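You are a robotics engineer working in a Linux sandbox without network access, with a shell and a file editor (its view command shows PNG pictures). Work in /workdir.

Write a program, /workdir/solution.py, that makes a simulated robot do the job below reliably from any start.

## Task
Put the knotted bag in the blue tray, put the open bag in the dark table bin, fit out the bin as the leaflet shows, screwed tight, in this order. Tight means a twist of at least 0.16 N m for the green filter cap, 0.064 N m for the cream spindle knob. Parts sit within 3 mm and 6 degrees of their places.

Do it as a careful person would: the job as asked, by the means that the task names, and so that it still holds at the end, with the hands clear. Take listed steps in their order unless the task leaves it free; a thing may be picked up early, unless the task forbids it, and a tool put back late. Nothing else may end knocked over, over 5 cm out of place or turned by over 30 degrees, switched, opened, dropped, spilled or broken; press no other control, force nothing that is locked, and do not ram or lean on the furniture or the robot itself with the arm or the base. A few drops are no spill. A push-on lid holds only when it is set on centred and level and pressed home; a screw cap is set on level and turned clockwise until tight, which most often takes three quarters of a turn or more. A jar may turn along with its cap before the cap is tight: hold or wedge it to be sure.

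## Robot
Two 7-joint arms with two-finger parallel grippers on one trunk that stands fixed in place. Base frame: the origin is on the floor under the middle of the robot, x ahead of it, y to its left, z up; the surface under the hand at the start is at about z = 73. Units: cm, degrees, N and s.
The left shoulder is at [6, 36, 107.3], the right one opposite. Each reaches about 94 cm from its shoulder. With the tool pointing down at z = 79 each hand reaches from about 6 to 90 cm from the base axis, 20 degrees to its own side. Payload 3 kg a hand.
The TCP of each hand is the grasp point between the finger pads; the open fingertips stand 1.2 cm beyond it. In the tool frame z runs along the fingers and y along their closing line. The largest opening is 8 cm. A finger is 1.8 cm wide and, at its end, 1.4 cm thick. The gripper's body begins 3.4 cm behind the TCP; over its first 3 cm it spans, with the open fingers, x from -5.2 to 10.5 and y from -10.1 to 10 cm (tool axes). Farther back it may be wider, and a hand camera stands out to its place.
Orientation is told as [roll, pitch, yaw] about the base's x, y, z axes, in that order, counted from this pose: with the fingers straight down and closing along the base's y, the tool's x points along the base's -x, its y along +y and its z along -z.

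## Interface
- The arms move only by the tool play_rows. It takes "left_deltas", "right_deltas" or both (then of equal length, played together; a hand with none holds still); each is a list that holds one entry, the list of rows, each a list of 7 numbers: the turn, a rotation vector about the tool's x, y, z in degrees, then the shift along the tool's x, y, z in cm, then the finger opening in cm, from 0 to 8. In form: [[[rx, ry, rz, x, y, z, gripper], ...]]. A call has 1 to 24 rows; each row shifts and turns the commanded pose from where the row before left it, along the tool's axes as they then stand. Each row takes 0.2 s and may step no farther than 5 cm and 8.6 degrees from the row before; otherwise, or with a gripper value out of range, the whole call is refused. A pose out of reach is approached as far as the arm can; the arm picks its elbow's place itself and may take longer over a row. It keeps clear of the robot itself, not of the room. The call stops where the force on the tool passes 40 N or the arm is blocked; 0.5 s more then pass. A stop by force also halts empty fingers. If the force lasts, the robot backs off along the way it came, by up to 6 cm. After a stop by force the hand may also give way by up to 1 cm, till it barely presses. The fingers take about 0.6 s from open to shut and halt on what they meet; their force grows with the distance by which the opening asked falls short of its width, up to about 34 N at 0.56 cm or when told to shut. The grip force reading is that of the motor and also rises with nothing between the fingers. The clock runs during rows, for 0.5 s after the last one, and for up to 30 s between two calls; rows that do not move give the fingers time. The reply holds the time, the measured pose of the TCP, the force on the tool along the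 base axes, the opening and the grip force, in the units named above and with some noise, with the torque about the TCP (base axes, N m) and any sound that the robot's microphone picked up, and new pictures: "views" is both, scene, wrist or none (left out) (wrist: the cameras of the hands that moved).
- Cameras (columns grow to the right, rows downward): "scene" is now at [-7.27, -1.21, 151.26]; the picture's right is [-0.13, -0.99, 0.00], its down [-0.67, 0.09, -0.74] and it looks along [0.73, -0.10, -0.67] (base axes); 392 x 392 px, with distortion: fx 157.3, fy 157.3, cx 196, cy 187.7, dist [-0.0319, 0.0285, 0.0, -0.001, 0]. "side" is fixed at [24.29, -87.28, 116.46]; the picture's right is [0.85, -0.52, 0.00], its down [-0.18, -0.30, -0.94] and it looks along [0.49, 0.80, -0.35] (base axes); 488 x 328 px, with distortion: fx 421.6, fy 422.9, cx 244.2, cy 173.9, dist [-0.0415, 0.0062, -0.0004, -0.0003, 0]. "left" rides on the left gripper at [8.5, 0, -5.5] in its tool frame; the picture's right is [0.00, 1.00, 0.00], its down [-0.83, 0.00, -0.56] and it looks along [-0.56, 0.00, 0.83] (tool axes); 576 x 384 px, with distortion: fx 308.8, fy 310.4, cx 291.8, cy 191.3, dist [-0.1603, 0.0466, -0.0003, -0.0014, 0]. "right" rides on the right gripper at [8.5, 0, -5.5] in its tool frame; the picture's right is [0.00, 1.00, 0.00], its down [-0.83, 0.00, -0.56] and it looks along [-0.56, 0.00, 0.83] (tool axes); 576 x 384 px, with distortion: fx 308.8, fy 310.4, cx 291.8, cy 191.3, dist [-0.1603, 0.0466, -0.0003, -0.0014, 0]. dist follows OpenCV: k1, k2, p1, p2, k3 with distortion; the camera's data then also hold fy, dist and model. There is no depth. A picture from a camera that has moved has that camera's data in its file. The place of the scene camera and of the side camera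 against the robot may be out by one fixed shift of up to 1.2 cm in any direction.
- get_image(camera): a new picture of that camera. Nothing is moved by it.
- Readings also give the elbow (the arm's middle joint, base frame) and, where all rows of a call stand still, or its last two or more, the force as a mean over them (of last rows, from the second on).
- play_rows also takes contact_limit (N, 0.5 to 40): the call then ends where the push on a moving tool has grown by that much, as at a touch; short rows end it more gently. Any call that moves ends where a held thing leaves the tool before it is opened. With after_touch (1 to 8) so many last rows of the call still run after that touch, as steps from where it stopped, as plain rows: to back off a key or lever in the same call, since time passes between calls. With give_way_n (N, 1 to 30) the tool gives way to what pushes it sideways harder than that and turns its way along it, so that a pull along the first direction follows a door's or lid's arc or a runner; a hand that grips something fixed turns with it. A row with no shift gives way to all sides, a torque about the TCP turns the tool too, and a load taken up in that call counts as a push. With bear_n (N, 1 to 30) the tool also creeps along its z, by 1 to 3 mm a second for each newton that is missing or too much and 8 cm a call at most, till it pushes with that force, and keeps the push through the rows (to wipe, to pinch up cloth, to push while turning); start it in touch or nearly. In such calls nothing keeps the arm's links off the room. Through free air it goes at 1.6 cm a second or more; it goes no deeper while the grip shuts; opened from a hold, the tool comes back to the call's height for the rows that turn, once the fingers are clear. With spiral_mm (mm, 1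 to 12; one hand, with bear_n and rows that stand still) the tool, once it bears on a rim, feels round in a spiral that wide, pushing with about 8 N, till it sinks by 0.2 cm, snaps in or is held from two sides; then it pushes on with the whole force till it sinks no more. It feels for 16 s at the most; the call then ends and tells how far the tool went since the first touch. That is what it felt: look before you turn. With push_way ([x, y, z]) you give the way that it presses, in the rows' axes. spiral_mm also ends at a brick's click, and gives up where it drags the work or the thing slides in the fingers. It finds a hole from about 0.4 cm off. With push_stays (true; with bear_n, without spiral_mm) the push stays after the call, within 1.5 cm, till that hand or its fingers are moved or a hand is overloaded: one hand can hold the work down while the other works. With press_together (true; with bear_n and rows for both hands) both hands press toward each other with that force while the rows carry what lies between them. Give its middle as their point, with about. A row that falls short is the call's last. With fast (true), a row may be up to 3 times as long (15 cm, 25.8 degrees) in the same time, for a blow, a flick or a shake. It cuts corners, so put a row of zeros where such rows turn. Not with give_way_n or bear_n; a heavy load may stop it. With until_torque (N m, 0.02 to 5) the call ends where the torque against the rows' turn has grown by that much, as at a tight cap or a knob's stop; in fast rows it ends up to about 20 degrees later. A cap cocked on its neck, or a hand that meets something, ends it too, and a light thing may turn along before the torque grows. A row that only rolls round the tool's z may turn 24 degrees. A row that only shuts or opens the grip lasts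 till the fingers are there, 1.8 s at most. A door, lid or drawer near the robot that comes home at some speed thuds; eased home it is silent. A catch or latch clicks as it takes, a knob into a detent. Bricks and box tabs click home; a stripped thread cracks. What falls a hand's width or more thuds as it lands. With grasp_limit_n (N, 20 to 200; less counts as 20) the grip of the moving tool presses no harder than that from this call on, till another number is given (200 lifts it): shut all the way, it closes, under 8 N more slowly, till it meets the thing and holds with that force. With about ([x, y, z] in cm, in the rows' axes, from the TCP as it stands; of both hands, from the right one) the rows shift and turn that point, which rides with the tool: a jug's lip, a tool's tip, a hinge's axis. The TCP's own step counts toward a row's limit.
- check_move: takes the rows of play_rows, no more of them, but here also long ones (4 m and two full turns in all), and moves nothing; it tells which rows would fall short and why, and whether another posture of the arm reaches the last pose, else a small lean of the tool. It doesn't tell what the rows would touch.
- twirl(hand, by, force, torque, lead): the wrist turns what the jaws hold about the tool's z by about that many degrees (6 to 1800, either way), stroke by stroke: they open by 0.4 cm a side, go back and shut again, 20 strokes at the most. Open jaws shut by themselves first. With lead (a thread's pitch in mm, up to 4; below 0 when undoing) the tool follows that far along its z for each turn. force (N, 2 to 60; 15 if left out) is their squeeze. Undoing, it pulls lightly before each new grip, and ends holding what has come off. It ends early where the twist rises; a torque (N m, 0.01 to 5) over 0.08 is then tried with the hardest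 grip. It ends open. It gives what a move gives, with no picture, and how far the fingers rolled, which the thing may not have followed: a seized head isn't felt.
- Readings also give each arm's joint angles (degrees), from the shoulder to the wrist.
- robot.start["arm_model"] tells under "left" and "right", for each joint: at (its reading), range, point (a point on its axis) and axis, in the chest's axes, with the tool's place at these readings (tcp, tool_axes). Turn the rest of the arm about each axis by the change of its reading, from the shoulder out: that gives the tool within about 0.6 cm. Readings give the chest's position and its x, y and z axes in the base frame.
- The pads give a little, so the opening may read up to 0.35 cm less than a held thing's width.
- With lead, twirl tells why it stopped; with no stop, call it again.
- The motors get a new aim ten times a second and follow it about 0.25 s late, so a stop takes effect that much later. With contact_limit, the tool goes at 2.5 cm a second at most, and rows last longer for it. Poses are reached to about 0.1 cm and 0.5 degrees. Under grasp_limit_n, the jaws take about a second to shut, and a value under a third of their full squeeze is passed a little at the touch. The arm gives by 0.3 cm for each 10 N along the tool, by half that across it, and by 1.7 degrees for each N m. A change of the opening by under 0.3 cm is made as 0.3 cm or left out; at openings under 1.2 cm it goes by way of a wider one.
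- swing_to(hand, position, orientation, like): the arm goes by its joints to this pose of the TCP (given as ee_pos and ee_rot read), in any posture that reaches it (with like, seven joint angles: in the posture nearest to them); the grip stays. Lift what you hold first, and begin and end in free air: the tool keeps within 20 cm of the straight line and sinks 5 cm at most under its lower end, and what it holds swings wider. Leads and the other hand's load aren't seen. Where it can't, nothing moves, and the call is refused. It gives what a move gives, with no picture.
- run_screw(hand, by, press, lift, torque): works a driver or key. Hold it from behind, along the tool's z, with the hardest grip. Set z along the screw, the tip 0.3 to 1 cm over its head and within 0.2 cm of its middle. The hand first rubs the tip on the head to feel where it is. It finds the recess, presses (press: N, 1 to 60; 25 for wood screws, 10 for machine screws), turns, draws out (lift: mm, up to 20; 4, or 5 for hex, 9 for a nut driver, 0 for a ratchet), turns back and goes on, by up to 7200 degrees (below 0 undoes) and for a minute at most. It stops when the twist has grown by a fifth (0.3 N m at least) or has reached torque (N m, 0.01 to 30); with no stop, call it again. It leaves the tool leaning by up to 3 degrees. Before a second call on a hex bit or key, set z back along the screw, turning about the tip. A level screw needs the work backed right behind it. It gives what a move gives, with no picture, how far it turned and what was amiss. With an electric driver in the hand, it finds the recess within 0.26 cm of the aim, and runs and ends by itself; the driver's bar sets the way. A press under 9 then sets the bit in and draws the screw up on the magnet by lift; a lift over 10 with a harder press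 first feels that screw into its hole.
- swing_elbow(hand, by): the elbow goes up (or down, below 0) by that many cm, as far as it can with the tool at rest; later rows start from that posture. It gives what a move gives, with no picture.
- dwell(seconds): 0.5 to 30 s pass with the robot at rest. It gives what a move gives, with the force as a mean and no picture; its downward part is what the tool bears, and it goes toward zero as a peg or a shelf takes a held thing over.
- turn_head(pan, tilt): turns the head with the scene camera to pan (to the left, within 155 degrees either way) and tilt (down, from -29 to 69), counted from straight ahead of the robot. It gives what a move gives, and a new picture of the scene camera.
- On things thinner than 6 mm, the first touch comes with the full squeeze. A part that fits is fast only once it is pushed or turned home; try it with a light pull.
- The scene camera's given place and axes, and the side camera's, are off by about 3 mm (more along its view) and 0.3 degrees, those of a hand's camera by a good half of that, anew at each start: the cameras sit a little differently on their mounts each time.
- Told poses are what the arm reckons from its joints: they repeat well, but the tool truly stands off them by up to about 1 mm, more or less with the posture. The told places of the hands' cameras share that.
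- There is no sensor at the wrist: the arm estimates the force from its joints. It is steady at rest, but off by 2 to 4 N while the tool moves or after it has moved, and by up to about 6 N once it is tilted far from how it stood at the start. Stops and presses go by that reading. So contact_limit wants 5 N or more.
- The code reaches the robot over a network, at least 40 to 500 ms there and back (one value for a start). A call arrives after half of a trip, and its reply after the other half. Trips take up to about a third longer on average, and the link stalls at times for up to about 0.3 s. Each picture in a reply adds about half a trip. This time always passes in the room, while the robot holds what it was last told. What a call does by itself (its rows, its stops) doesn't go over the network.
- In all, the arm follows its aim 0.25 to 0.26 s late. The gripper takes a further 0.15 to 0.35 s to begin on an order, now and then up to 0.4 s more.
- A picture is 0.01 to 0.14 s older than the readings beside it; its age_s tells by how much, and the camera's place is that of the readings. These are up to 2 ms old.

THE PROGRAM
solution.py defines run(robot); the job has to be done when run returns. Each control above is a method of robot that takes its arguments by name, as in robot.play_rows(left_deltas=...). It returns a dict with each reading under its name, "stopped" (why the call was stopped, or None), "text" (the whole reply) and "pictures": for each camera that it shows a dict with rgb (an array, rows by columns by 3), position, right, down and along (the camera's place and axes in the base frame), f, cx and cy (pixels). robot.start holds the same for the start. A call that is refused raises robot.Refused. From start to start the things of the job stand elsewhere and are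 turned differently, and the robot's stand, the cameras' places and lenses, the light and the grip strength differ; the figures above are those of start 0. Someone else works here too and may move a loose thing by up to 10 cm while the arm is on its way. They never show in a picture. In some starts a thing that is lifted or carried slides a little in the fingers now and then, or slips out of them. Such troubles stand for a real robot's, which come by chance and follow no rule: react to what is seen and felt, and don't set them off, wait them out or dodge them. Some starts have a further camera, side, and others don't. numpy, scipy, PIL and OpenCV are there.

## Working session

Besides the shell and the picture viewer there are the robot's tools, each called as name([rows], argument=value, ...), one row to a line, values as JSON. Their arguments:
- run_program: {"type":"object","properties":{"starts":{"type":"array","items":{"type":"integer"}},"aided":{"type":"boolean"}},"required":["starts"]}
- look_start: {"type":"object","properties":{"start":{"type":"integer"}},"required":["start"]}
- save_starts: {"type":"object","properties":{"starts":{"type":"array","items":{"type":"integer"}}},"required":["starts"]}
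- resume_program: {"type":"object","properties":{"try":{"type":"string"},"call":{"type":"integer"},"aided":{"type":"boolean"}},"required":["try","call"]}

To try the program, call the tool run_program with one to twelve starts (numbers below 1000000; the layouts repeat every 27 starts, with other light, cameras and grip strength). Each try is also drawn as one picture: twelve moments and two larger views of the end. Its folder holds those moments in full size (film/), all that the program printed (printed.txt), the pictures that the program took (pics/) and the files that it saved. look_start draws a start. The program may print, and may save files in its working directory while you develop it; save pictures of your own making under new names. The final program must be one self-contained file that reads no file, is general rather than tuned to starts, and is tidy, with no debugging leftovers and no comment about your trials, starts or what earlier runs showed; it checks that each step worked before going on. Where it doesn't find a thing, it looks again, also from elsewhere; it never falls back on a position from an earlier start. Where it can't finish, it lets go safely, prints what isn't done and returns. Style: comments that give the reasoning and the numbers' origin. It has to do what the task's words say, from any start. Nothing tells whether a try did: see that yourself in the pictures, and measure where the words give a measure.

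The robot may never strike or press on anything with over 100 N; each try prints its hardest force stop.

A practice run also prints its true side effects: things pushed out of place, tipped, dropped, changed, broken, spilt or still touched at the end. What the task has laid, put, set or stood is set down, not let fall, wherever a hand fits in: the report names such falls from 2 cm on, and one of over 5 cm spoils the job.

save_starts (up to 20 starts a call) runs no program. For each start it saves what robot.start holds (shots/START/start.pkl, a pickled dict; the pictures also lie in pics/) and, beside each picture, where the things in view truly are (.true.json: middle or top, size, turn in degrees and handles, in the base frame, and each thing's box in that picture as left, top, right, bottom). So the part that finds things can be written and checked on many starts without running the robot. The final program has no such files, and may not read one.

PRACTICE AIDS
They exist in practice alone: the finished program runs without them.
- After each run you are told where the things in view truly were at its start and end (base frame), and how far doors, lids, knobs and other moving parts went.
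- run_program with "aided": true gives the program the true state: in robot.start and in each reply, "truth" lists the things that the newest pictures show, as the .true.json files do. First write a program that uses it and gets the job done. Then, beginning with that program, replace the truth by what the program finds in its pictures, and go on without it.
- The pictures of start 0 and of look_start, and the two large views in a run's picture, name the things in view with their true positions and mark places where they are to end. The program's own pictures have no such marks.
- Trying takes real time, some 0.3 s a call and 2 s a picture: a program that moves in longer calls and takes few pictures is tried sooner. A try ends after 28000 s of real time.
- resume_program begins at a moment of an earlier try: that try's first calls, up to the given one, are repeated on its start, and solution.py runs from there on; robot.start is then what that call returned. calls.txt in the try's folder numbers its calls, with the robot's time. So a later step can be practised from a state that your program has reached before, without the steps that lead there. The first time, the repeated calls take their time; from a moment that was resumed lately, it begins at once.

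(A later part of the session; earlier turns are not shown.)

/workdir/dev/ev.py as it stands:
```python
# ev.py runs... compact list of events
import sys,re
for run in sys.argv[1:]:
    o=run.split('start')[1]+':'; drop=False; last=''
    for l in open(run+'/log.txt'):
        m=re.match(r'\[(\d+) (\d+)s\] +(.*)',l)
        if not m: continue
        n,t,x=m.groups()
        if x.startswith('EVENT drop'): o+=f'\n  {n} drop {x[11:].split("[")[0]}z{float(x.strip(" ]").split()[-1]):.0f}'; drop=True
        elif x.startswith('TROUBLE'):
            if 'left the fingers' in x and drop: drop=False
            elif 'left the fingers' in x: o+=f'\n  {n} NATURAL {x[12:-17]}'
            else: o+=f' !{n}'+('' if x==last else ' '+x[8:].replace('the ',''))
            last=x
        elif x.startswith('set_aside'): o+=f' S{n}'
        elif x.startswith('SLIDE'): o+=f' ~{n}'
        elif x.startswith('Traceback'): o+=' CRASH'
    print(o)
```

```bash
cd /workdir; ls runs | tail -30; wc -l src/*.py; python dev/ev.py runs/039_*
```

```text
025_start168
025_start170
025_start171
025_start173
025_start174
025_start177
025_start178
025_start181
025_start183
025_start187
027_start178
028_start178
029_start178
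030_start178
035_start181
036_start181
037_start178
038_start181
039_start187
039_start205
039_start210
039_start220
039_start226
039_start229
039_start246
039_start250
039_start260
039_start263
039_start265
039_start269
   22 src/00_head.py
  226 src/10_motion.py
  297 src/20_things.py
  245 src/30_vision.py
  176 src/40_scene.py
  230 src/50_plan.py
  519 src/60_job.py
 1715 total
187:
205: !179 right hand does not get to its place !254 bag roll is no longer where it was !273 ~479 !753 bin is never where it was last seen S753 !825 S825
210: !213 right hand does not get to its place !289 filter cap clings to a finger !352 filter cap is no longer where it was !402 !425
220: ~629 ~633 ~672 ~741 !792 scent bottle does not go into its seat S792
226: !171 bag roll is no longer where it was
229:
246: ~176
  176 NATURAL bag roll ~200
  200 NATURAL bag roll !221 bag roll is no longer where it was S247
250: ~88 ~109
  109 NATURAL filter cap ~227
  227 NATURAL bag roll S248 ~250 S260 ~263
260:
263: ~115 ~201
  201 NATURAL bag roll
265: !152 right hand does not get to its place !215 !288 bag roll is no longer where it was
269:
```

```bash
cd /workdir; cat src/60_job.py
```

```text
# ------------------------------------------------------------------- the job

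ATTEMPTS = 5


class Job:
    def __init__(self, robot):
        self.scene = Scene()
        self.arms = [Arm(robot, "left"), Arm(robot, "right")]
        self.arm = self.arms[0]     # the one at work

    # ---- getting about

    def travel(self, arm, pos, axes):
        """Up as far as is needed, across, and down to the pose."""
        corners = plan_way_in(self.scene, arm) if arm.held else []
        start, goal = corners[-1] if corners else (arm.pos, arm.axes), (pos, axes)
        height = max(crossing_height(self.scene, arm, start, goal), min(start[0][2], pos[2]))
        corners += [(np.r_[end[:2], height], turned) for end, turned in (start, goal) if height > end[2] + 0.2]
        arm.move(*corners, goal, step=2.5 if arm.held else 3.5)

    def descend(self, pos, axes, may_touch=0.0):
        """Go the last stretch slowly, ready to stop. Within may_touch of the end, a touch is no trouble."""
        arm = self.arm
        free = arm.play(arm.path((arm.pos, arm.axes), (pos, axes), 0.5), contact_limit=8.0)
        if not free and np.linalg.norm(pos - arm.pos) > may_touch:
            raise Trouble(f"the {arm.side} hand met something on its way down")

    def park(self, arm):
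        place = np.array([45.0, 47.0 * arm.outward, 105.0])
        if np.linalg.norm(arm.pos - place) > 3:
            self.travel(arm, place, tool_axes(0))

    def use(self, arm):
        """Let this arm work, with the other one out of its way."""
        self.park(next(other for other in self.arms if other is not arm))
        self.arm = arm

    # ---- finding things

    def look(self, arm):
        """Take a picture, and notice in it whether a held part has slid in the fingers."""
        view = arm.look()
        if arm.held and arm.held.kind not in BAGS:
            arm.held_pos, arm.held_axis = fit_load(arm, view)
        view.in_hand = [arm.load] if arm.held else []
        return view

    def lookouts(self):
        """Bring both cameras to one place after another high over the board, and yield their views."""
        for x, aside, z, pitch in ((62, 22, 116, 15), (68, 33, 112, 8), (56, 16, 108, 5), (52, 42, 112, 10)):
            middle = 0.0 if self.scene.bin.pos is None else np.clip(self.scene.bin.pos[1] - 5.5, -12, 12)
            # The hand that has farther to go inward waits for the other to make room.
            for arm in sorted(self.arms, key=lambda arm: (arm.pos[1] - middle) * arm.outward):
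                axes = tool_axes(0, pitch)
                arm.opening = arm.opening if arm.held else 8.0
                self.travel(arm, np.array([x, middle + aside * arm.outward, z]) - axes @ CAMERA_MOUNT, axes)
                if not arm.board_hue.any():
                    calibrate_camera(arm)
            yield [self.look(arm) for arm in self.arms]

    def survey(self, wanted, views=()):
        """Find things from above, from two places and more if need be; then look closely for the rest."""
        views, missing = list(views), list(wanted)
        for count, pair in enumerate(self.lookouts()):
            views += pair
            if count and not (missing := [thing for thing in missing if not self.find(thing, views)]):
                break
        for thing in missing:
            if thing.host is None:
                raise Trouble(f"the {thing.name} is not to be seen")
            self.hunt(thing, views, [] if thing.pos is None else [thing.middle])
        return views

    def find(self, thing, views):
        """Find a thing in these views, where it was or standing elsewhere."""
        scene = self.scene
        if thing is scene.knotted_bag and scene.bin.pos is not None and scene.find_in_bin(views):
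            return True
        return scene.search(thing, views) if thing.pos is None else scene.follow(thing, views, or_search=True)

    def close_views(self, spot, least_height):
        """Two pictures of a spot from different sides, as near as the room allows."""
        scene, views = self.scene, []
        self.use(self.arms[int(spot[1] < scene.bin.pos[1] + 2.0)])
        arm = self.arm
        arm.opening = 8.0
        yaws, heights, pitches = (grid.ravel() for grid in np.meshgrid(
            yaws_of(arm)[::3], least_height + np.arange(0.0, 20.0, 4.0), (-10.0, 10.0)))
        axes = tool_axes(yaws, pitches)
        # The spot is to lie 22 degrees off the tool's axis: in the picture and clear of the fingers.
        sight = axes @ [-0.37, 0.0, 0.93]
        eyes = spot + sight * ((heights + 5.5) / sight[:, 2])[:, None]
        pos = eyes - axes @ CAMERA_MOUNT
        blocked = gaps(np.linspace(spot + 1.5 * UP, eyes, 12), scene.besides()).min(axis=0) < 0
        costs = (risk(arm, pos - 2.0 * UP, axes, 8.0, scene.besides(), ()) + 0.05 * heights + 3.0 * blocked
                 + np.where(arm.spare_reach(pos, axes) < 0.5, np.inf, 0.0))
        for _ in range(2):
            best = (costs + 0.002 * np.abs(yaws - arm.angles(arm.axes)[0])).argmin()
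            if np.isfinite(costs[best]):
                self.travel(arm, pos[best], axes[best])
                views.append(arm.look())
                costs = costs + 2.0 * (np.cos(np.radians(yaws - yaws[best])) > 0.3)
        return views

    def hunt(self, part, views, spots):
        """Go and look for a part that may have fallen, at these spots and where these views suggest it.

        False if it isn't found; its last known place is then still kept clear.
        """
        scene, kind, visited, best = self.scene, part.kind, [], Fit(0.15, part.pos, part.axes, 0.0)
        part.pos = part.rests_on = None
        due = all(earlier.seated for earlier in scene.parts[:scene.parts.index(part)])
        suspects = [(fit.merit, part.placed(fit.pos, fit.axes).middle) for fit in scene.make_out(part, views)]
        for _, spot in sorted(suspects + [(0.25, spot) for spot in spots], key=lambda suspect: -suspect[0]):
            if best.merit < 0.35 and len(visited) < 5 and all(np.linalg.norm(spot - other) > 4.0 for other in visited):
                visited.append(spot)
                if close := self.close_views(spot, max(kind.height, 2 * kind.radius, 5.0) + 4.0):
                    if due and np.linalg.norm(spot - part.home) < 10.0 and scene.find_in_seat(part, close):
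                        return True
                    best = max([best, *scene.make_out(part, close, spot)], key=lambda fit: fit.merit)
        part.pos, part.axes = best.pos, best.axes
        part.askew = kind is RING or part.tilt > 4
        if best.edges and not part.askew:
            part.pos, part.axes = part.middle - kind.height / 2 * UP, np.eye(3)
        return best.edges > 0

    def notice_changes(self, view, *known):
        """Find the loose parts anew that are in this view no longer where they were. True if there are any."""
        changed = False
        for thing in self.scene.besides(*known):
            if thing.host and not thing.rests_on and not thing.askew:
                before = thing.pos
                score, share = self.scene.colour_score(thing, [view], thing.pos, thing.axes)
                if share > 0.7 and score < 0.3 and self.find(thing, [view]):
                    changed |= np.linalg.norm(thing.pos - before) > 1.0
        return changed

    # ---- taking a part

    def arms_for(self, part):
        """Both arms, first the one on the side of the bin where the part and its seat are."""
        on_left = part.pos[1] + part.home[1] > 2 * self.scene.bin.pos[1]
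        return self.arms if on_left else self.arms[::-1]

    def choose_grip(self, part):
        """A grip that takes the part to its seat, else one from which it can be set down better."""
        part.last_seen = part.middle
        planners = [plan_grip] * bool(part.tilt < 35) + [plan_rescue]
        return next((grip for planner, arm in itertools.product(planners, self.arms_for(part))
                     if (grip := planner(self.scene, arm, part))), None)

    def pin_down(self, part, views):
        """See exactly where the part is. True if that is about where it was thought to be."""
        scene, before = self.scene, part.placed(part.pos, part.axes)
        if part is scene.knotted_bag and part.rests_on is scene.bin:
            seen = scene.follow(scene.bin, views[-1:]) and scene.find_in_bin(views[:1])
        else:
            seen = scene.follow(part, views[-1:], or_search=True)
            if seen and len(views) > 1 and np.linalg.norm(part.pos - before.pos) < 0.7:
                scene.follow(part, views, 0.4)
        if not seen:
            raise Trouble(f"the {part.name} is no longer where it was")
        return np.linalg.norm(part.middle - before.middle) < 1.0 and angle_between(part.axes, before.axes) < 10

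    def draw_nearer(self, lid, spot, way, axes):
        """Slide the lid toward the robot with the fingertips on its near side."""
        arm = self.arm
        arm.opening = 8.0
        self.travel(arm, lid.pos + spot + 12.0 * UP, axes)
        if self.pin_down(lid, [arm.look()]):
            arm.opening = 0.0
            self.descend(lid.pos + spot + 0.8 * UP, axes)
            if not arm.feel(-1.6 * UP):
                raise Trouble(f"the fingertips do not meet the {lid.name}")
            arm.shift(-7.0 * GIVE * UP)
            arm.shift(way, step=0.5)
            arm.shift((2.0 + 7.0 * GIVE) * UP)
            lid.pos = lid.pos + way

    def come_down_on(self, part, grip):
        """Bring the open jaws round the part, looking twice on the way. False if it has moved meanwhile."""
        arm, kind = self.arm, part.kind

        def pose(lift):
            way = part.axes[:, 2] if part.tilt < 35 else UP
            return part.at(*grip.pos) + min(lift, 4.0) * way + max(lift - 4.0, 0.0) * UP, part.axes @ grip.axes

        arm.opening = 8.0
        self.travel(arm, *pose(max(8.0, BOARD_Z + 13.0 - pose(0.0)[0][2])))
        views = [arm.look()]
        if not self.pin_down(part, views) or self.notice_changes(views[0], part):
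            return False
        arm.opening = grip.opening
        self.descend(*pose(1.0 + (kind.height - kind.grip if part.tilt < 35 else kind.radius + 1.3)))
        if not self.pin_down(part, views + [arm.look()]):
            return False
        self.descend(*pose(0.0))
        arm.settle(*pose(0.0), within=0.08)
        return True

    def take(self, part):
        """Grip the part. Returns the grip."""
        scene, kind = self.scene, part.kind
        for _ in range(8):
            grip = self.choose_grip(part)
            hard = kind is LID and part.tilt < 4 and (grip is None or grip.cost > 0.8)
            if hard and (drag := plan_drag(scene, self.arms_for(part)[0], part)):
                self.use(self.arms_for(part)[0])
                self.draw_nearer(part, *drag[1:])
                continue
            if grip is None:
                raise Trouble(f"no grip on the {part.name} is free and in reach")
            self.use(grip.arm)
            if self.come_down_on(part, grip):
                break
        else:
            raise Trouble(f"the {part.name} is never where it was last seen")
        arm = self.arm
        arm.close_on(part, grip.widths)
        # The jaws centre the part and set it square between them.
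        arm.held_pos, axis = (part.pos - arm.pos) @ arm.axes, part.axes[:, 2] @ arm.axes
        arm.held_pos[1] = -grip.pos @ grip.axes[:, 1]
        arm.held_axis = unit(axis * ([0, 1, 0] if abs(axis[1]) > 0.7 else [1, 0, 1]))
        if not part.seated:
            part.pos = part.rests_on = None
        return grip

    # ---- setting a part down

    def let_go(self, by=1.0):
        self.arm.held = None
        self.arm.jaws(min(self.arm.width + by, 8.0))

    def free_spot(self, foot, axis):
        """The tool's pose for leaving the held part on the board, given its foot and axis in the tool's frame."""
        arm = self.arm
        plan = plan_set_down(self.scene, arm, arm.held, foot, axis, arm.width + 1.0)
        if plan is None:
            raise Trouble(f"there is no room to set the {arm.held.name} down")
        return plan[1:]

    def lay_flat(self):
        """Stand a ring that hangs from the pinch on its far edge, and lower the pinch about that edge."""
        arm, side = self.arm, np.sign(self.arm.held_axis[1])
        flat = np.array([0.0, side * RING.grip_radius, RING.height]), -UP
        pos, axes = self.free_spot(*flat)
        across = 1.8 * RING.grip_radius * side * axes[:, 1]
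        self.travel(arm, pos + across + (2 * RING.radius + 2.0) * UP, axes)
        arm.feel(-6.0 * UP)
        # The push keeps the edge from sliding along. If the ring leaves the pinch early, it falls the right way up.
        arm.play(arm.path((arm.pos, axes), (arm.pos - across, axes), 0.25), **arm.pressing(9.0))
        arm.feel((pos[2] - 0.7 - arm.pos[2]) * UP, step=0.5)
        arm.held_pos, arm.held_axis = flat

    def set_aside(self):
        """Set the held part on a free spot of the board, upright if the grip allows it."""
        arm, part = self.arm, self.arm.held
        self.look(arm)
        if part.kind is RING and abs(arm.held_axis[1]) > 0.7:
            self.lay_flat()
        else:
            pos, axes = self.free_spot(arm.held_pos, arm.held_axis)
            self.travel(arm, pos + 3.0 * UP, axes)
            arm.feel(-4.4 * UP)
        load = arm.load
        self.let_go()
        part.pos, part.axes = load.pos, load.axes
        arm.move((arm.pos + (part.kind.radius + 4.0) * UP, arm.axes), step=1.5)
        # It drops onto the face that is nearest to level.
        axis = load.axes[:, 2]
        axis = unit(axis * [1, 1, 0]) if abs(axis[2]) < 0.7 else UP if axis[2] > 0 or part.kind in REVERSIBLE else -UP
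        height = part.kind.height / 2
        part.pos = np.r_[load.middle[:2], BOARD_Z + (height if axis[2] else part.kind.radius)] - height * axis
        part.axes, part.askew = swing(UP, axis), bool(axis[2] < 1)

    def sight_seat(self, yaw):
        """Hover with the part short of its seat and then over it, and pin the seat down.

        Returns how far above the seat the rim is on which the part would land if it missed.
        """
        scene, arm, part = self.scene, self.arm, self.arm.held
        kind, host = part.kind, part.host
        stack = [thing for thing in scene.besides() if thing.base is host.base]
        rim = floor_under(part.home, stack, kind.radius) - part.home[2]
        # Set back from the camera, the part doesn't hide the seat; one held by its wall is aside anyway.
        for share in (0.0,) if kind.grip_radius or kind in BAGS else (1.0, 0.5, 0.0):
            back = share * min(kind.radius, 3.0) * tool_axes(yaw)[:, 0]
            foot = part.home + (rim + 3.0) * UP - 1.3 * back
            pos, axes = arm.pose_for(foot, yaw)
            if (risk(arm, pos[None], axes[None], arm.width, scene.besides(), ())[0] < 0.6
                    and gaps(foot + kind.hull, scene.besides()).min() > 0.3):
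                break
        for _ in range(4):
            before, views = part.home, []
            for offset in ((rim + 5.0) * UP - back, (rim + 1.2) * UP):
                pose = arm.pose_for(part.home + offset, yaw)
                if views:
                    self.descend(*pose)
                else:
                    self.travel(arm, *pose)
                views.append(self.look(arm))
                if arm.load.tilt > 60:
                    raise Trouble(f"the {part.name} has swung down in the fingers")
                if not scene.follow(host, views, 1.0 / len(views)) or np.linalg.norm(part.home - before) > 0.9:
                    self.survey([host.base])
                    break
            else:
                return rim
        raise Trouble(f"the {host.name} is never where it was last seen")

    def insert(self, yaw):
        """Lower the part into its seat. Where it lands on the rim, try again a little to each side.

        The seats have about a millimetre of play, and the bin would slide if the part were rubbed about on it.
        """
        arm, part = self.arm, self.arm.held
        rim = self.sight_seat(yaw)
        tries = np.vstack([lathe((radius, rim + 0.35), np.linspace(0, 2 * np.pi, count, endpoint=False))
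                           for radius, count in ((0.0, 1), (0.11, 6), (0.22, 11), (0.33, 16))])
        for offset in tries:
            arm.settle(*arm.pose_for(part.home + offset, yaw))
            arm.feel(-(rim + 1.0) * UP)
            if arm.load.pos[2] - part.home[2] < rim - 0.3:
                arm.feel(-(arm.load.pos[2] - part.home[2] + 1.4) * UP, limit=12.0)
                if arm.load.pos[2] - part.home[2] < 0.3:
                    return
            arm.shift((part.home[2] + offset[2] - arm.load.pos[2]) * UP, step=0.5)
        raise Trouble(f"the {part.name} does not go into its seat")

    def lower_bag(self, yaw):
        arm, bag = self.arm, self.arm.held
        if bag.kind is KNOTTED_BAG:
            rim = self.sight_seat(yaw)
            arm.feel(-(rim + 2.2) * UP)
            if abs(arm.load.pos[2] - bag.home[2]) > 2.0:
                raise Trouble(f"the {bag.name} does not reach the floor of the {bag.host.name}")
            return
        # The open bag hangs a little toward the pinch. The fingers widen upward, so at the end the
        # pinch goes inward to pass the rim; the film yields.
        side = np.sign(arm.held_pos[1])
        arm.held_pos[1] = 4.4 * side
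        self.sight_seat(yaw)
        for pinch, height in ((4.4, 4.5), (3.0, 0.2)):
            arm.held_pos[1] = pinch * side
            self.descend(*arm.pose_for(bag.home + height * UP, yaw), may_touch=1.5)

    # ---- screwing

    def stroke(self, part, by, press, shut=True, pieces=1):
        """Turn the hand clockwise about the part's axis. Returns torques and openings after each piece of the way."""
        arm, thread, readings = self.arm, THREADS[part.kind], []
        options = arm.pressing(press)
        if shut and not arm.held:
            arm.close_on(part, part.kind.widths, thread.squeeze)
        angles = np.linspace(0, by / pieces, int(by / pieces / 8.0) + 2)[1:]
        for piece in range(pieces):
            lever = (arm.pos - part.pos) * [1, 1, 0]
            poses = [(arm.pos - lever + turn(UP, -a) @ lever, turn(UP, -a) @ arm.axes) for a in angles]
            rest = [(arm.pos, arm.axes)] * (3 if press and not piece else 0)     # time for the push to build up
            if not arm.play(rest + poses, **options):
                raise Trouble(f"the hand was stopped while turning the {part.name} ({arm.stopped})")
            readings.append((arm.torque[2], arm.width))
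        if press:
            arm.shift(press * GIVE * UP)
        return np.transpose(readings)

    def work_loose(self, cap):
        """Free the fingers from the cap. Wrung hard, it can cling to one pad and lift the lid off with it."""
        arm = self.arm
        pos, axes = arm.pos, arm.axes
        above = np.r_[pos[:2], cap.pos[2] + CAP.height + 2.0]
        for press, lean in ((15.0, 9.0), (20.0, -9.0), (25.0, 9.0), (29.0, -9.0), (29.0, 9.0)):
            self.let_go()
            arm.move((above, axes), step=1.0)
            arm.jaws(CAP.widths[0] - 0.5)
            if arm.width < CAP.widths[0]:
                return
            # Rocking about the closing line under a push peels the pad off.
            arm.feel(pos - above - UP, limit=12.0)
            self.let_go()
            rock = [(arm.pos, turn(axes[:, 1], lean * share) @ axes) for share in np.sin(np.linspace(0, np.pi, 13))]
            arm.play(rock[:1] * 3 + rock, **arm.pressing(press))
        raise Trouble(f"the {cap.name} clings to a finger")

    def screw(self, part, pitch):
        """Run the part down its thread, stroke by stroke. True once it bears the twist that the task asks."""
        scene, arm, thread = self.scene, self.arm, THREADS[part.kind]
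        first, last = longest_stroke(arm, seat_risks(scene, arm, part, pitch))
        scene.move(part, arm.load.pos, np.eye(3))      # the fingers know its place better than the camera

        def go_back():
            arm.held, arm.opening = None, part.kind.widths[1] + 0.7
            here = arm.pos, arm.axes
            arm.play([here] + arm.path(here, grip_pose(part.kind, part.home, UP, first, pitch), 1.0))

        proofs = 0
        for count in itertools.count(1):
            if first <= last or part.turned > thread.length + 720:
                part.turned = 0.0
                return False
            go_back()
            if count % 8 == 0:
                # Short strokes can walk the loose bin along the pads, and the faster the farther it is off.
                fit = scene.fit(part, [arm.look()], part.home, np.eye(3), 0.7)
                if fit.edges > 0.5 and np.linalg.norm(fit.pos - part.home) > 0.15:
                    scene.move(part, part.pos + fit.pos - part.home, np.eye(3))
                    go_back()
            # A light push starts the thread.
            self.stroke(part, first - last, thread.press if part.kind is CAP or part.turned < 120 else 0.0)
            part.turned += first - last
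            if part.turned > thread.length:
                # The torque reading has an offset that changes with the posture, so the same slow turn
                # is made with open and with shut jaws. The pads slip over the part in jerks; the peaks count.
                way = min(first - last, 30.0)
                go_back()
                idle, _ = self.stroke(part, way, 0.0, shut=False, pieces=6)
                go_back()
                loaded, widths = self.stroke(part, way, thread.press * (part.kind is CAP), pieces=6)
                part.turned += way
                excess = np.mean(np.sort(loaded)[-3:] - np.sort(idle)[-3:]) - thread.twist
                # That reading is only good to 0.1 N m. The knob gives a second sign: where it stands still,
                # its corners force the slipping jaws apart, and the pads slip at over twice its twist.
                proofs += excess > 0.1 or part.kind is KNOB and np.ptp(widths) > 0.07
                if proofs == 2 or excess > 0.2:     # one faint sign may be chance
                    return True

    # ---- the steps

    def fit(self, part):
        """Bring one part to its seat, fasten it, and see that it is there."""
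        scene, screwed = self.scene, part.kind in THREADS
        if part.seated and not screwed:
            return
        for _ in range(5):
            grip = self.take(part)
            if grip.yaw is not None:
                break
            self.set_aside()
        else:
            raise Trouble(f"the {part.name} can't be stood up")
        arm = self.arm
        if part.kind in BAGS:
            self.lower_bag(grip.yaw)
        elif not part.seated:
            self.insert(grip.yaw)
        part.pos, part.axes, part.rests_on = part.home, np.eye(3), part.host
        if screwed:
            tight = self.screw(part, grip.pitch)
            if part.kind is CAP:
                self.work_loose(part)
            if not tight:
                raise Trouble(f"the {part.name} does not get tight")
        self.let_go(by=4.0 if part.kind is KNOTTED_BAG else 1.0)
        arm.shift(4.0 * UP)
        arm.opening = 8.0
        arm.move((arm.pos + 4.0 * UP, arm.axes))
        views = [arm.look()]
        if not (scene.find_in_seat(part, views) or scene.follow(part.base, views) and scene.find_in_seat(part, views)):
            raise Trouble(f"the {part.name} does not show in its place")

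    def free_hand(self):
        """Get the working hand empty and clear, without dropping anything."""
        arm = self.arm
        if arm.held and not arm.held.seated:
            return self.set_aside()
        if arm.force[2] > 8.0:
            arm.shift(arm.force[2] * GIVE * UP)
        self.let_go()
        arm.shift(np.clip(104.0 - arm.pos[2], 0.0, 10.0) * UP, step=1.5)

    def recover(self, part):
        """After a trouble, find out anew where everything is."""
        scene = self.scene
        self.free_hand()
        under_hand = np.r_[self.arm.pos[:2], floor_under(self.arm.pos, scene.besides())]
        spot = under_hand if part.pos is None else part.middle
        views = self.survey([thing for thing in scene.things if thing is not part and not thing.seated])
        if not (part is scene.knotted_bag and scene.find_in_bin(views) or self.hunt(part, views, [spot, part.home])):
            raise Trouble(f"the {part.name} is not to be seen")

    def run(self):
        """Do the steps in order. Returns the parts that are not done."""
        parts = self.scene.parts
        try:
            self.survey(self.scene.things)
        except Trouble as trouble:
            print(f"Cannot begin: {trouble}.")
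            return parts
        for index, part in enumerate(parts):
            for attempt in range(ATTEMPTS):
                try:
                    if attempt or part.pos is None:
                        self.recover(part)
                    self.fit(part)
                    break
                except Trouble as trouble:
                    print(f"Trouble with the {part.name}: {trouble}.")
            else:
                return parts[index:]
        return []

    def withdraw(self):
        try:
            if self.arm.held:
                self.free_hand()
            for arm in self.arms:
                self.park(arm)
        except Trouble as trouble:
            print(f"Could not withdraw: {trouble}.")


def run(robot):
    job = Job(robot)
    left_over = job.run()
    job.withdraw()
    print("Not done: " + ", ".join(part.name for part in left_over) if left_over else "All parts are in place.")
```

```bash
cd /workdir; cat src/10_motion.py
```

```text
# ------------------------------------------------------------------ the arms

TOOL_DOWN = np.diag([-1.0, 1.0, -1.0])      # the tool's axes at roll = pitch = yaw = 0
UP = np.array([0.0, 0.0, 1.0])
WRIST_BACK, WRIST_ASIDE = 20.7, 8.8         # wrist centre from the TCP (arm_model)
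REACH = 71.1                                # shoulder to wrist centre; the straight arm gives 71.9
CAMERA_MOUNT = np.array([8.5, 0.0, -5.5])   # a hand camera's nominal place in the tool's frame
LINK_RADIUS = 5.5
GIVE = 0.047                                # cm that the arm yields for each N of a push down
ROWS_PER_CALL = 24


class Trouble(Exception):
    """A step went wrong; it may be tried anew after a fresh look."""


def unit(v):
    return v / (np.linalg.norm(v, axis=-1, keepdims=True) + 1e-12)


def square_to(axis, v):
    """The direction nearest to v that is square to the axis."""
    return unit(v - axis * (v * axis).sum(axis=-1, keepdims=True))


def turn(axis, degrees):
    return Rotation.from_rotvec(np.asarray(axis) * degrees, degrees=True).as_matrix()


def tool_axes(yaw, pitch=0.0, roll=0.0):
    """Below zero, pitch leans the hand back to its camera's side, about the closing line."""
    angles = np.stack(np.broadcast_arrays(roll, pitch, yaw), axis=-1)
    return Rotation.from_euler("xyz", angles, degrees=True).as_matrix() @ TOOL_DOWN


def swing(a, b):
    """The shortest rotation that takes direction a to direction b."""
    normal = np.cross(a, b) + [0.0, 1e-9, 0.0]      # the small part settles the way where they are opposed
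    size = np.linalg.norm(normal)
    return turn(normal / size, np.degrees(np.arctan2(size, np.dot(a, b))))


def angle_between(a, b):
    return np.degrees(Rotation.from_matrix(a.T @ b).magnitude())


class Arm:
    """One arm: its readings, and moves to poses in the base frame."""

    def __init__(self, robot, side):
        self.robot, self.side = robot, side
        self.outward = 1.0 if side == "left" else -1.0
        start = robot.start
        self.shoulder = np.add(start["chest position"], start["arm_model"][side]["point"][0])
        self.opening = min(8.0, start[side + "_gripper_width"])
        self.held = None            # the part in the fingers,
        self.held_pos = None        # its foot and
        self.held_axis = None       # its axis, in the tool's frame
        self.held_width = 0.0       # the jaws read less than this only if it is gone
        self.mount = CAMERA_MOUNT
        self.board_hue = np.zeros(2)    # as its camera renders it
        self._read(start)

    def _read(self, reply):
        roll, pitch, yaw = reply[self.side + "_ee_rot"]
        self.axes = tool_axes(yaw, pitch, roll)
        self.pos = np.array(reply[self.side + "_ee_pos"], float)
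        self.force = np.array(reply[self.side + "_ft_force"], float)
        self.torque = np.array(reply[self.side + "_wrist_torque"], float)
        self.width = reply[self.side + "_gripper_width"]
        self.stopped = reply["stopped"]
        self.picture = reply.get("pictures", {}).get(self.side)

    def angles(self, axes):
        """Yaw, pitch and roll, the yaw counted within the turn that the last joint allows."""
        roll, pitch, yaw = Rotation.from_matrix(axes @ TOOL_DOWN).as_euler("xyz", degrees=True)
        middle = -60.0 * self.outward
        return np.array([(yaw - middle + 180.0) % 360.0 - 180.0 + middle, pitch, roll])

    def posture(self, pos, axes, swayed=False):
        """For one pose or many: wrist centre, the way from it up the forearm, the last joint's angle.

        The elbow is straight up or, if swayed, leans aside as the hand does; the arm picks a place between.
        """
        along = axes[..., 2]
        elbow = [0.0, 0.1 * self.outward, 0.0] - along if swayed else UP
        top = pos - WRIST_BACK * along
        forearm = unit(self.shoulder - top)
        for _ in range(2):
            aside = square_to(along, forearm)
            wrist = top + WRIST_ASIDE * aside
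            span = np.linalg.norm(self.shoulder - wrist, axis=-1, keepdims=True)
            line = (self.shoulder - wrist) / span
            # Triangle of upper arm (32.7) and forearm (39.3), whose roll axis is 12 degrees steeper.
            rise = np.arccos(np.clip((span ** 2 + 39.3 ** 2 - 32.7 ** 2) / (2 * span * 39.3), -1, 1)) + 0.21
            forearm = np.cos(rise) * line + np.sin(rise) * square_to(line, elbow)
        x, y, _ = np.einsum("...i,...ij->j...", aside, axes)
        joint = np.degrees(np.arctan2(self.outward * y, x))
        return wrist, forearm, (joint + 225.0) % 360.0 - 225.0

    def spare_reach(self, pos, axes):
        """How far the arm, or its wrist, is from being stretched (cm); below 0 where it can't take the pose."""
        wrist, forearm, joint = self.posture(pos, axes)
        in_range = (-190.0 < joint) & (joint < 100.0)       # the last joint's, less 19 degrees at each end
        bend = WRIST_BACK * ((forearm * axes[..., 2]).sum(axis=-1) + 0.96)      # a straight wrist would flip over
        return np.where(in_range, np.minimum(REACH - np.linalg.norm(self.shoulder - wrist, axis=-1), bend), -1.0)

    def path(self, start, goal, step):
        """Poses on the straight line from start to goal, one for each row."""
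        a, b = self.angles(start[1]), self.angles(goal[1])
        count = int(max(1, np.ceil(np.linalg.norm(goal[0] - start[0]) / step), np.ceil(np.abs(b - a).sum() / 7.5)))
        return [(start[0] + (goal[0] - start[0]) * k / count, tool_axes(*(a + (b - a) * k / count)))
                for k in range(1, count + 1)]

    def drawn_in(self, pos, axes):
        """The pose, shifted toward the shoulder as far as it is out of reach."""
        inward = self.shoulder - self.posture(pos, axes)[0]
        return pos + unit(inward * [1, 1, 0]) * max(np.linalg.norm(inward) - REACH, 0.0), axes

    def play(self, poses, **options):
        """Step through poses, counted from the measured one. True if no call was stopped."""
        pos, axes, rows = self.pos, self.axes, []
        for new_pos, new_axes in poses:
            spin = Rotation.from_matrix(axes.T @ new_axes).as_rotvec(degrees=True)
            rows.append([float(v) for v in (*spin, *((new_pos - pos) @ axes), self.opening)])
            pos, axes = new_pos, new_axes
        for first in range(0, len(rows), ROWS_PER_CALL):
            chunk = {self.side + "_deltas": [rows[first:first + ROWS_PER_CALL]]}
            try:
                self._read(self.robot.play_rows(**chunk, **options))
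            except self.robot.Refused as refusal:
                raise Trouble(f"a move was refused ({refusal})") from refusal
            if self.held and (self.width < self.held_width or "left the tool" in (self.stopped or "")):
                lost, self.held = self.held, None
                raise Trouble(f"the {lost.name} left the fingers")
            if self.stopped:
                return False
        return True

    def move(self, *goals, step=3.0):
        """Go through free air by way of the goals. The arm lags by a row, so it gets one at each corner."""
        poses = [(self.pos, self.axes)]
        for goal in goals:
            poses += self.path(poses[-1], goal, step) + [goal]
        if not self.play([self.drawn_in(*pose) for pose in poses[1:-2]] + poses[-1:]):
            raise Trouble(f"the {self.side} hand was stopped on its way ({self.stopped})")
        if np.linalg.norm(self.pos - poses[-1][0]) > 0.5:
            self.settle(*poses[-1], within=0.3)

    def settle(self, pos, axes, within=0.04):
        """Joint friction leaves about 1 mm; asking again for what is missing works that off."""
        for _ in range(5):
            there = np.linalg.norm((pos - self.pos) * [1, 1, 0.4]) < within and angle_between(self.axes, axes) < 0.5
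            resisted = self.force @ unit(pos - self.pos) < -9.0
            if there or resisted or not self.play(self.path((self.pos, self.axes), (pos, axes), 2.0)):
                break
        if np.linalg.norm(pos - self.pos) > 0.5:
            raise Trouble(f"the {self.side} hand does not get to its place")

    def feel(self, shift, limit=6.0, step=0.25):
        """Shift slowly until something is touched. True if it was."""
        poses = self.path((self.pos, self.axes), (self.pos + shift, self.axes), step)
        return not self.play(poses, contact_limit=limit)

    def shift(self, shift, step=1.0):
        return self.play(self.path((self.pos, self.axes), (self.pos + shift, self.axes), step))

    def pressing(self, force):
        """The options for play that keep the hand pushing down with that force, if any."""
        return {"bear_n": force, "push_way": [float(v) for v in -self.axes[2]]} if force else {}

    def jaws(self, opening, squeeze=200):
        self.opening = float(opening)
        self.play([(self.pos, self.axes)], grasp_limit_n=squeeze)

    def close_on(self, part, widths, squeeze=200):
        self.jaws(0.0, squeeze)
        if not widths[0] < self.width < widths[1]:
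            raise Trouble(f"the jaws closed to {self.width:.1f} cm on the {part.name}")
        self.held, self.held_width = part, widths[0]

    def look(self):
        self.play([(self.pos, self.axes)], views="wrist")
        return View(self.picture, self)

    def links(self, pos, axes):
        """Middles of balls of LINK_RADIUS that cover the wrist and the forearm, which bulges inward."""
        balls = [pos - WRIST_BACK * axes[..., 2]]
        for swayed in (False, True):
            wrist, forearm, _ = self.posture(pos, axes, swayed)
            inward = self.outward * unit(np.cross(forearm, axes[..., 2]))
            balls += [wrist + bulge * inward + up * forearm
                      for bulge, up in ((0, 0), (3.7, 0), (7.5, 0), (7.5, 8), (3.7, 16), (0, 24))]
        return np.stack(balls, axis=-2)

    @property
    def load(self):
        """The held part, where it is now."""
        return self.held.placed(self.pos + self.axes @ self.held_pos, swing(UP, self.axes @ self.held_axis))

    def pose_for(self, foot, yaw):
        """The tool's pose that has the held part upright with its foot at that point."""
        axes = tool_axes(yaw)
        axes = swing(axes @ self.held_axis, UP) @ axes
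        return foot - axes @ self.held_pos, axes


@functools.lru_cache(maxsize=None)
def hand_points(opening):
    """Points on the hand's lower surface in the tool's frame: (fingers, the rest).

    The sizes are those of the robot's description and of pictures of one hand taken by the other.
    """
    fingers = [(x, side * (opening / 2 + y), z) for side in (-1, 1) for x in (-0.95, 0.0, 0.95)
               for y, z in ((0.0, 1.2), (1.4, 1.2), (1.4, -0.6), (2.0, -1.4), (2.6, -2.2))]
    body = [(x * half_x, y, z) for z, half_x, half_y in ((-3.4, 2.0, 9.8), (-4.8, 2.3, 10.3), (-7.0, 2.7, 10.4),
                                                         (-10.3, 3.2, 10.4))
            for x in (-1, 0, 1) for y in np.linspace(-half_y, half_y, 15)]
    back_box = [(x, y, z) for x in (-3.3, -5.3) for y in (-1.6, 0.0, 1.6) for z in (-4.6, -5.8, -7.0, -8.3)]
    camera = [(x, y, z) for x, z in ((4.0, -8.6), (5.7, -7.8), (7.3, -6.4), (8.4, -5.6), (9.5, -4.9), (10.9, -7.0))
              for y in (-1.4, 0.0, 1.4)]
    flange = [(4.6 * np.cos(a), 4.6 * np.sin(a), z) for z in (-10.5, -14.0, -18.0)
              for a in np.linspace(0, 2 * np.pi, 12, endpoint=False)]
    handle = [(-d, side * d, -11.0) for d in (5.0, 7.2) for side in (-1, 1)]
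    return np.array(fingers), np.array(body + back_box + camera + flange + handle)
```

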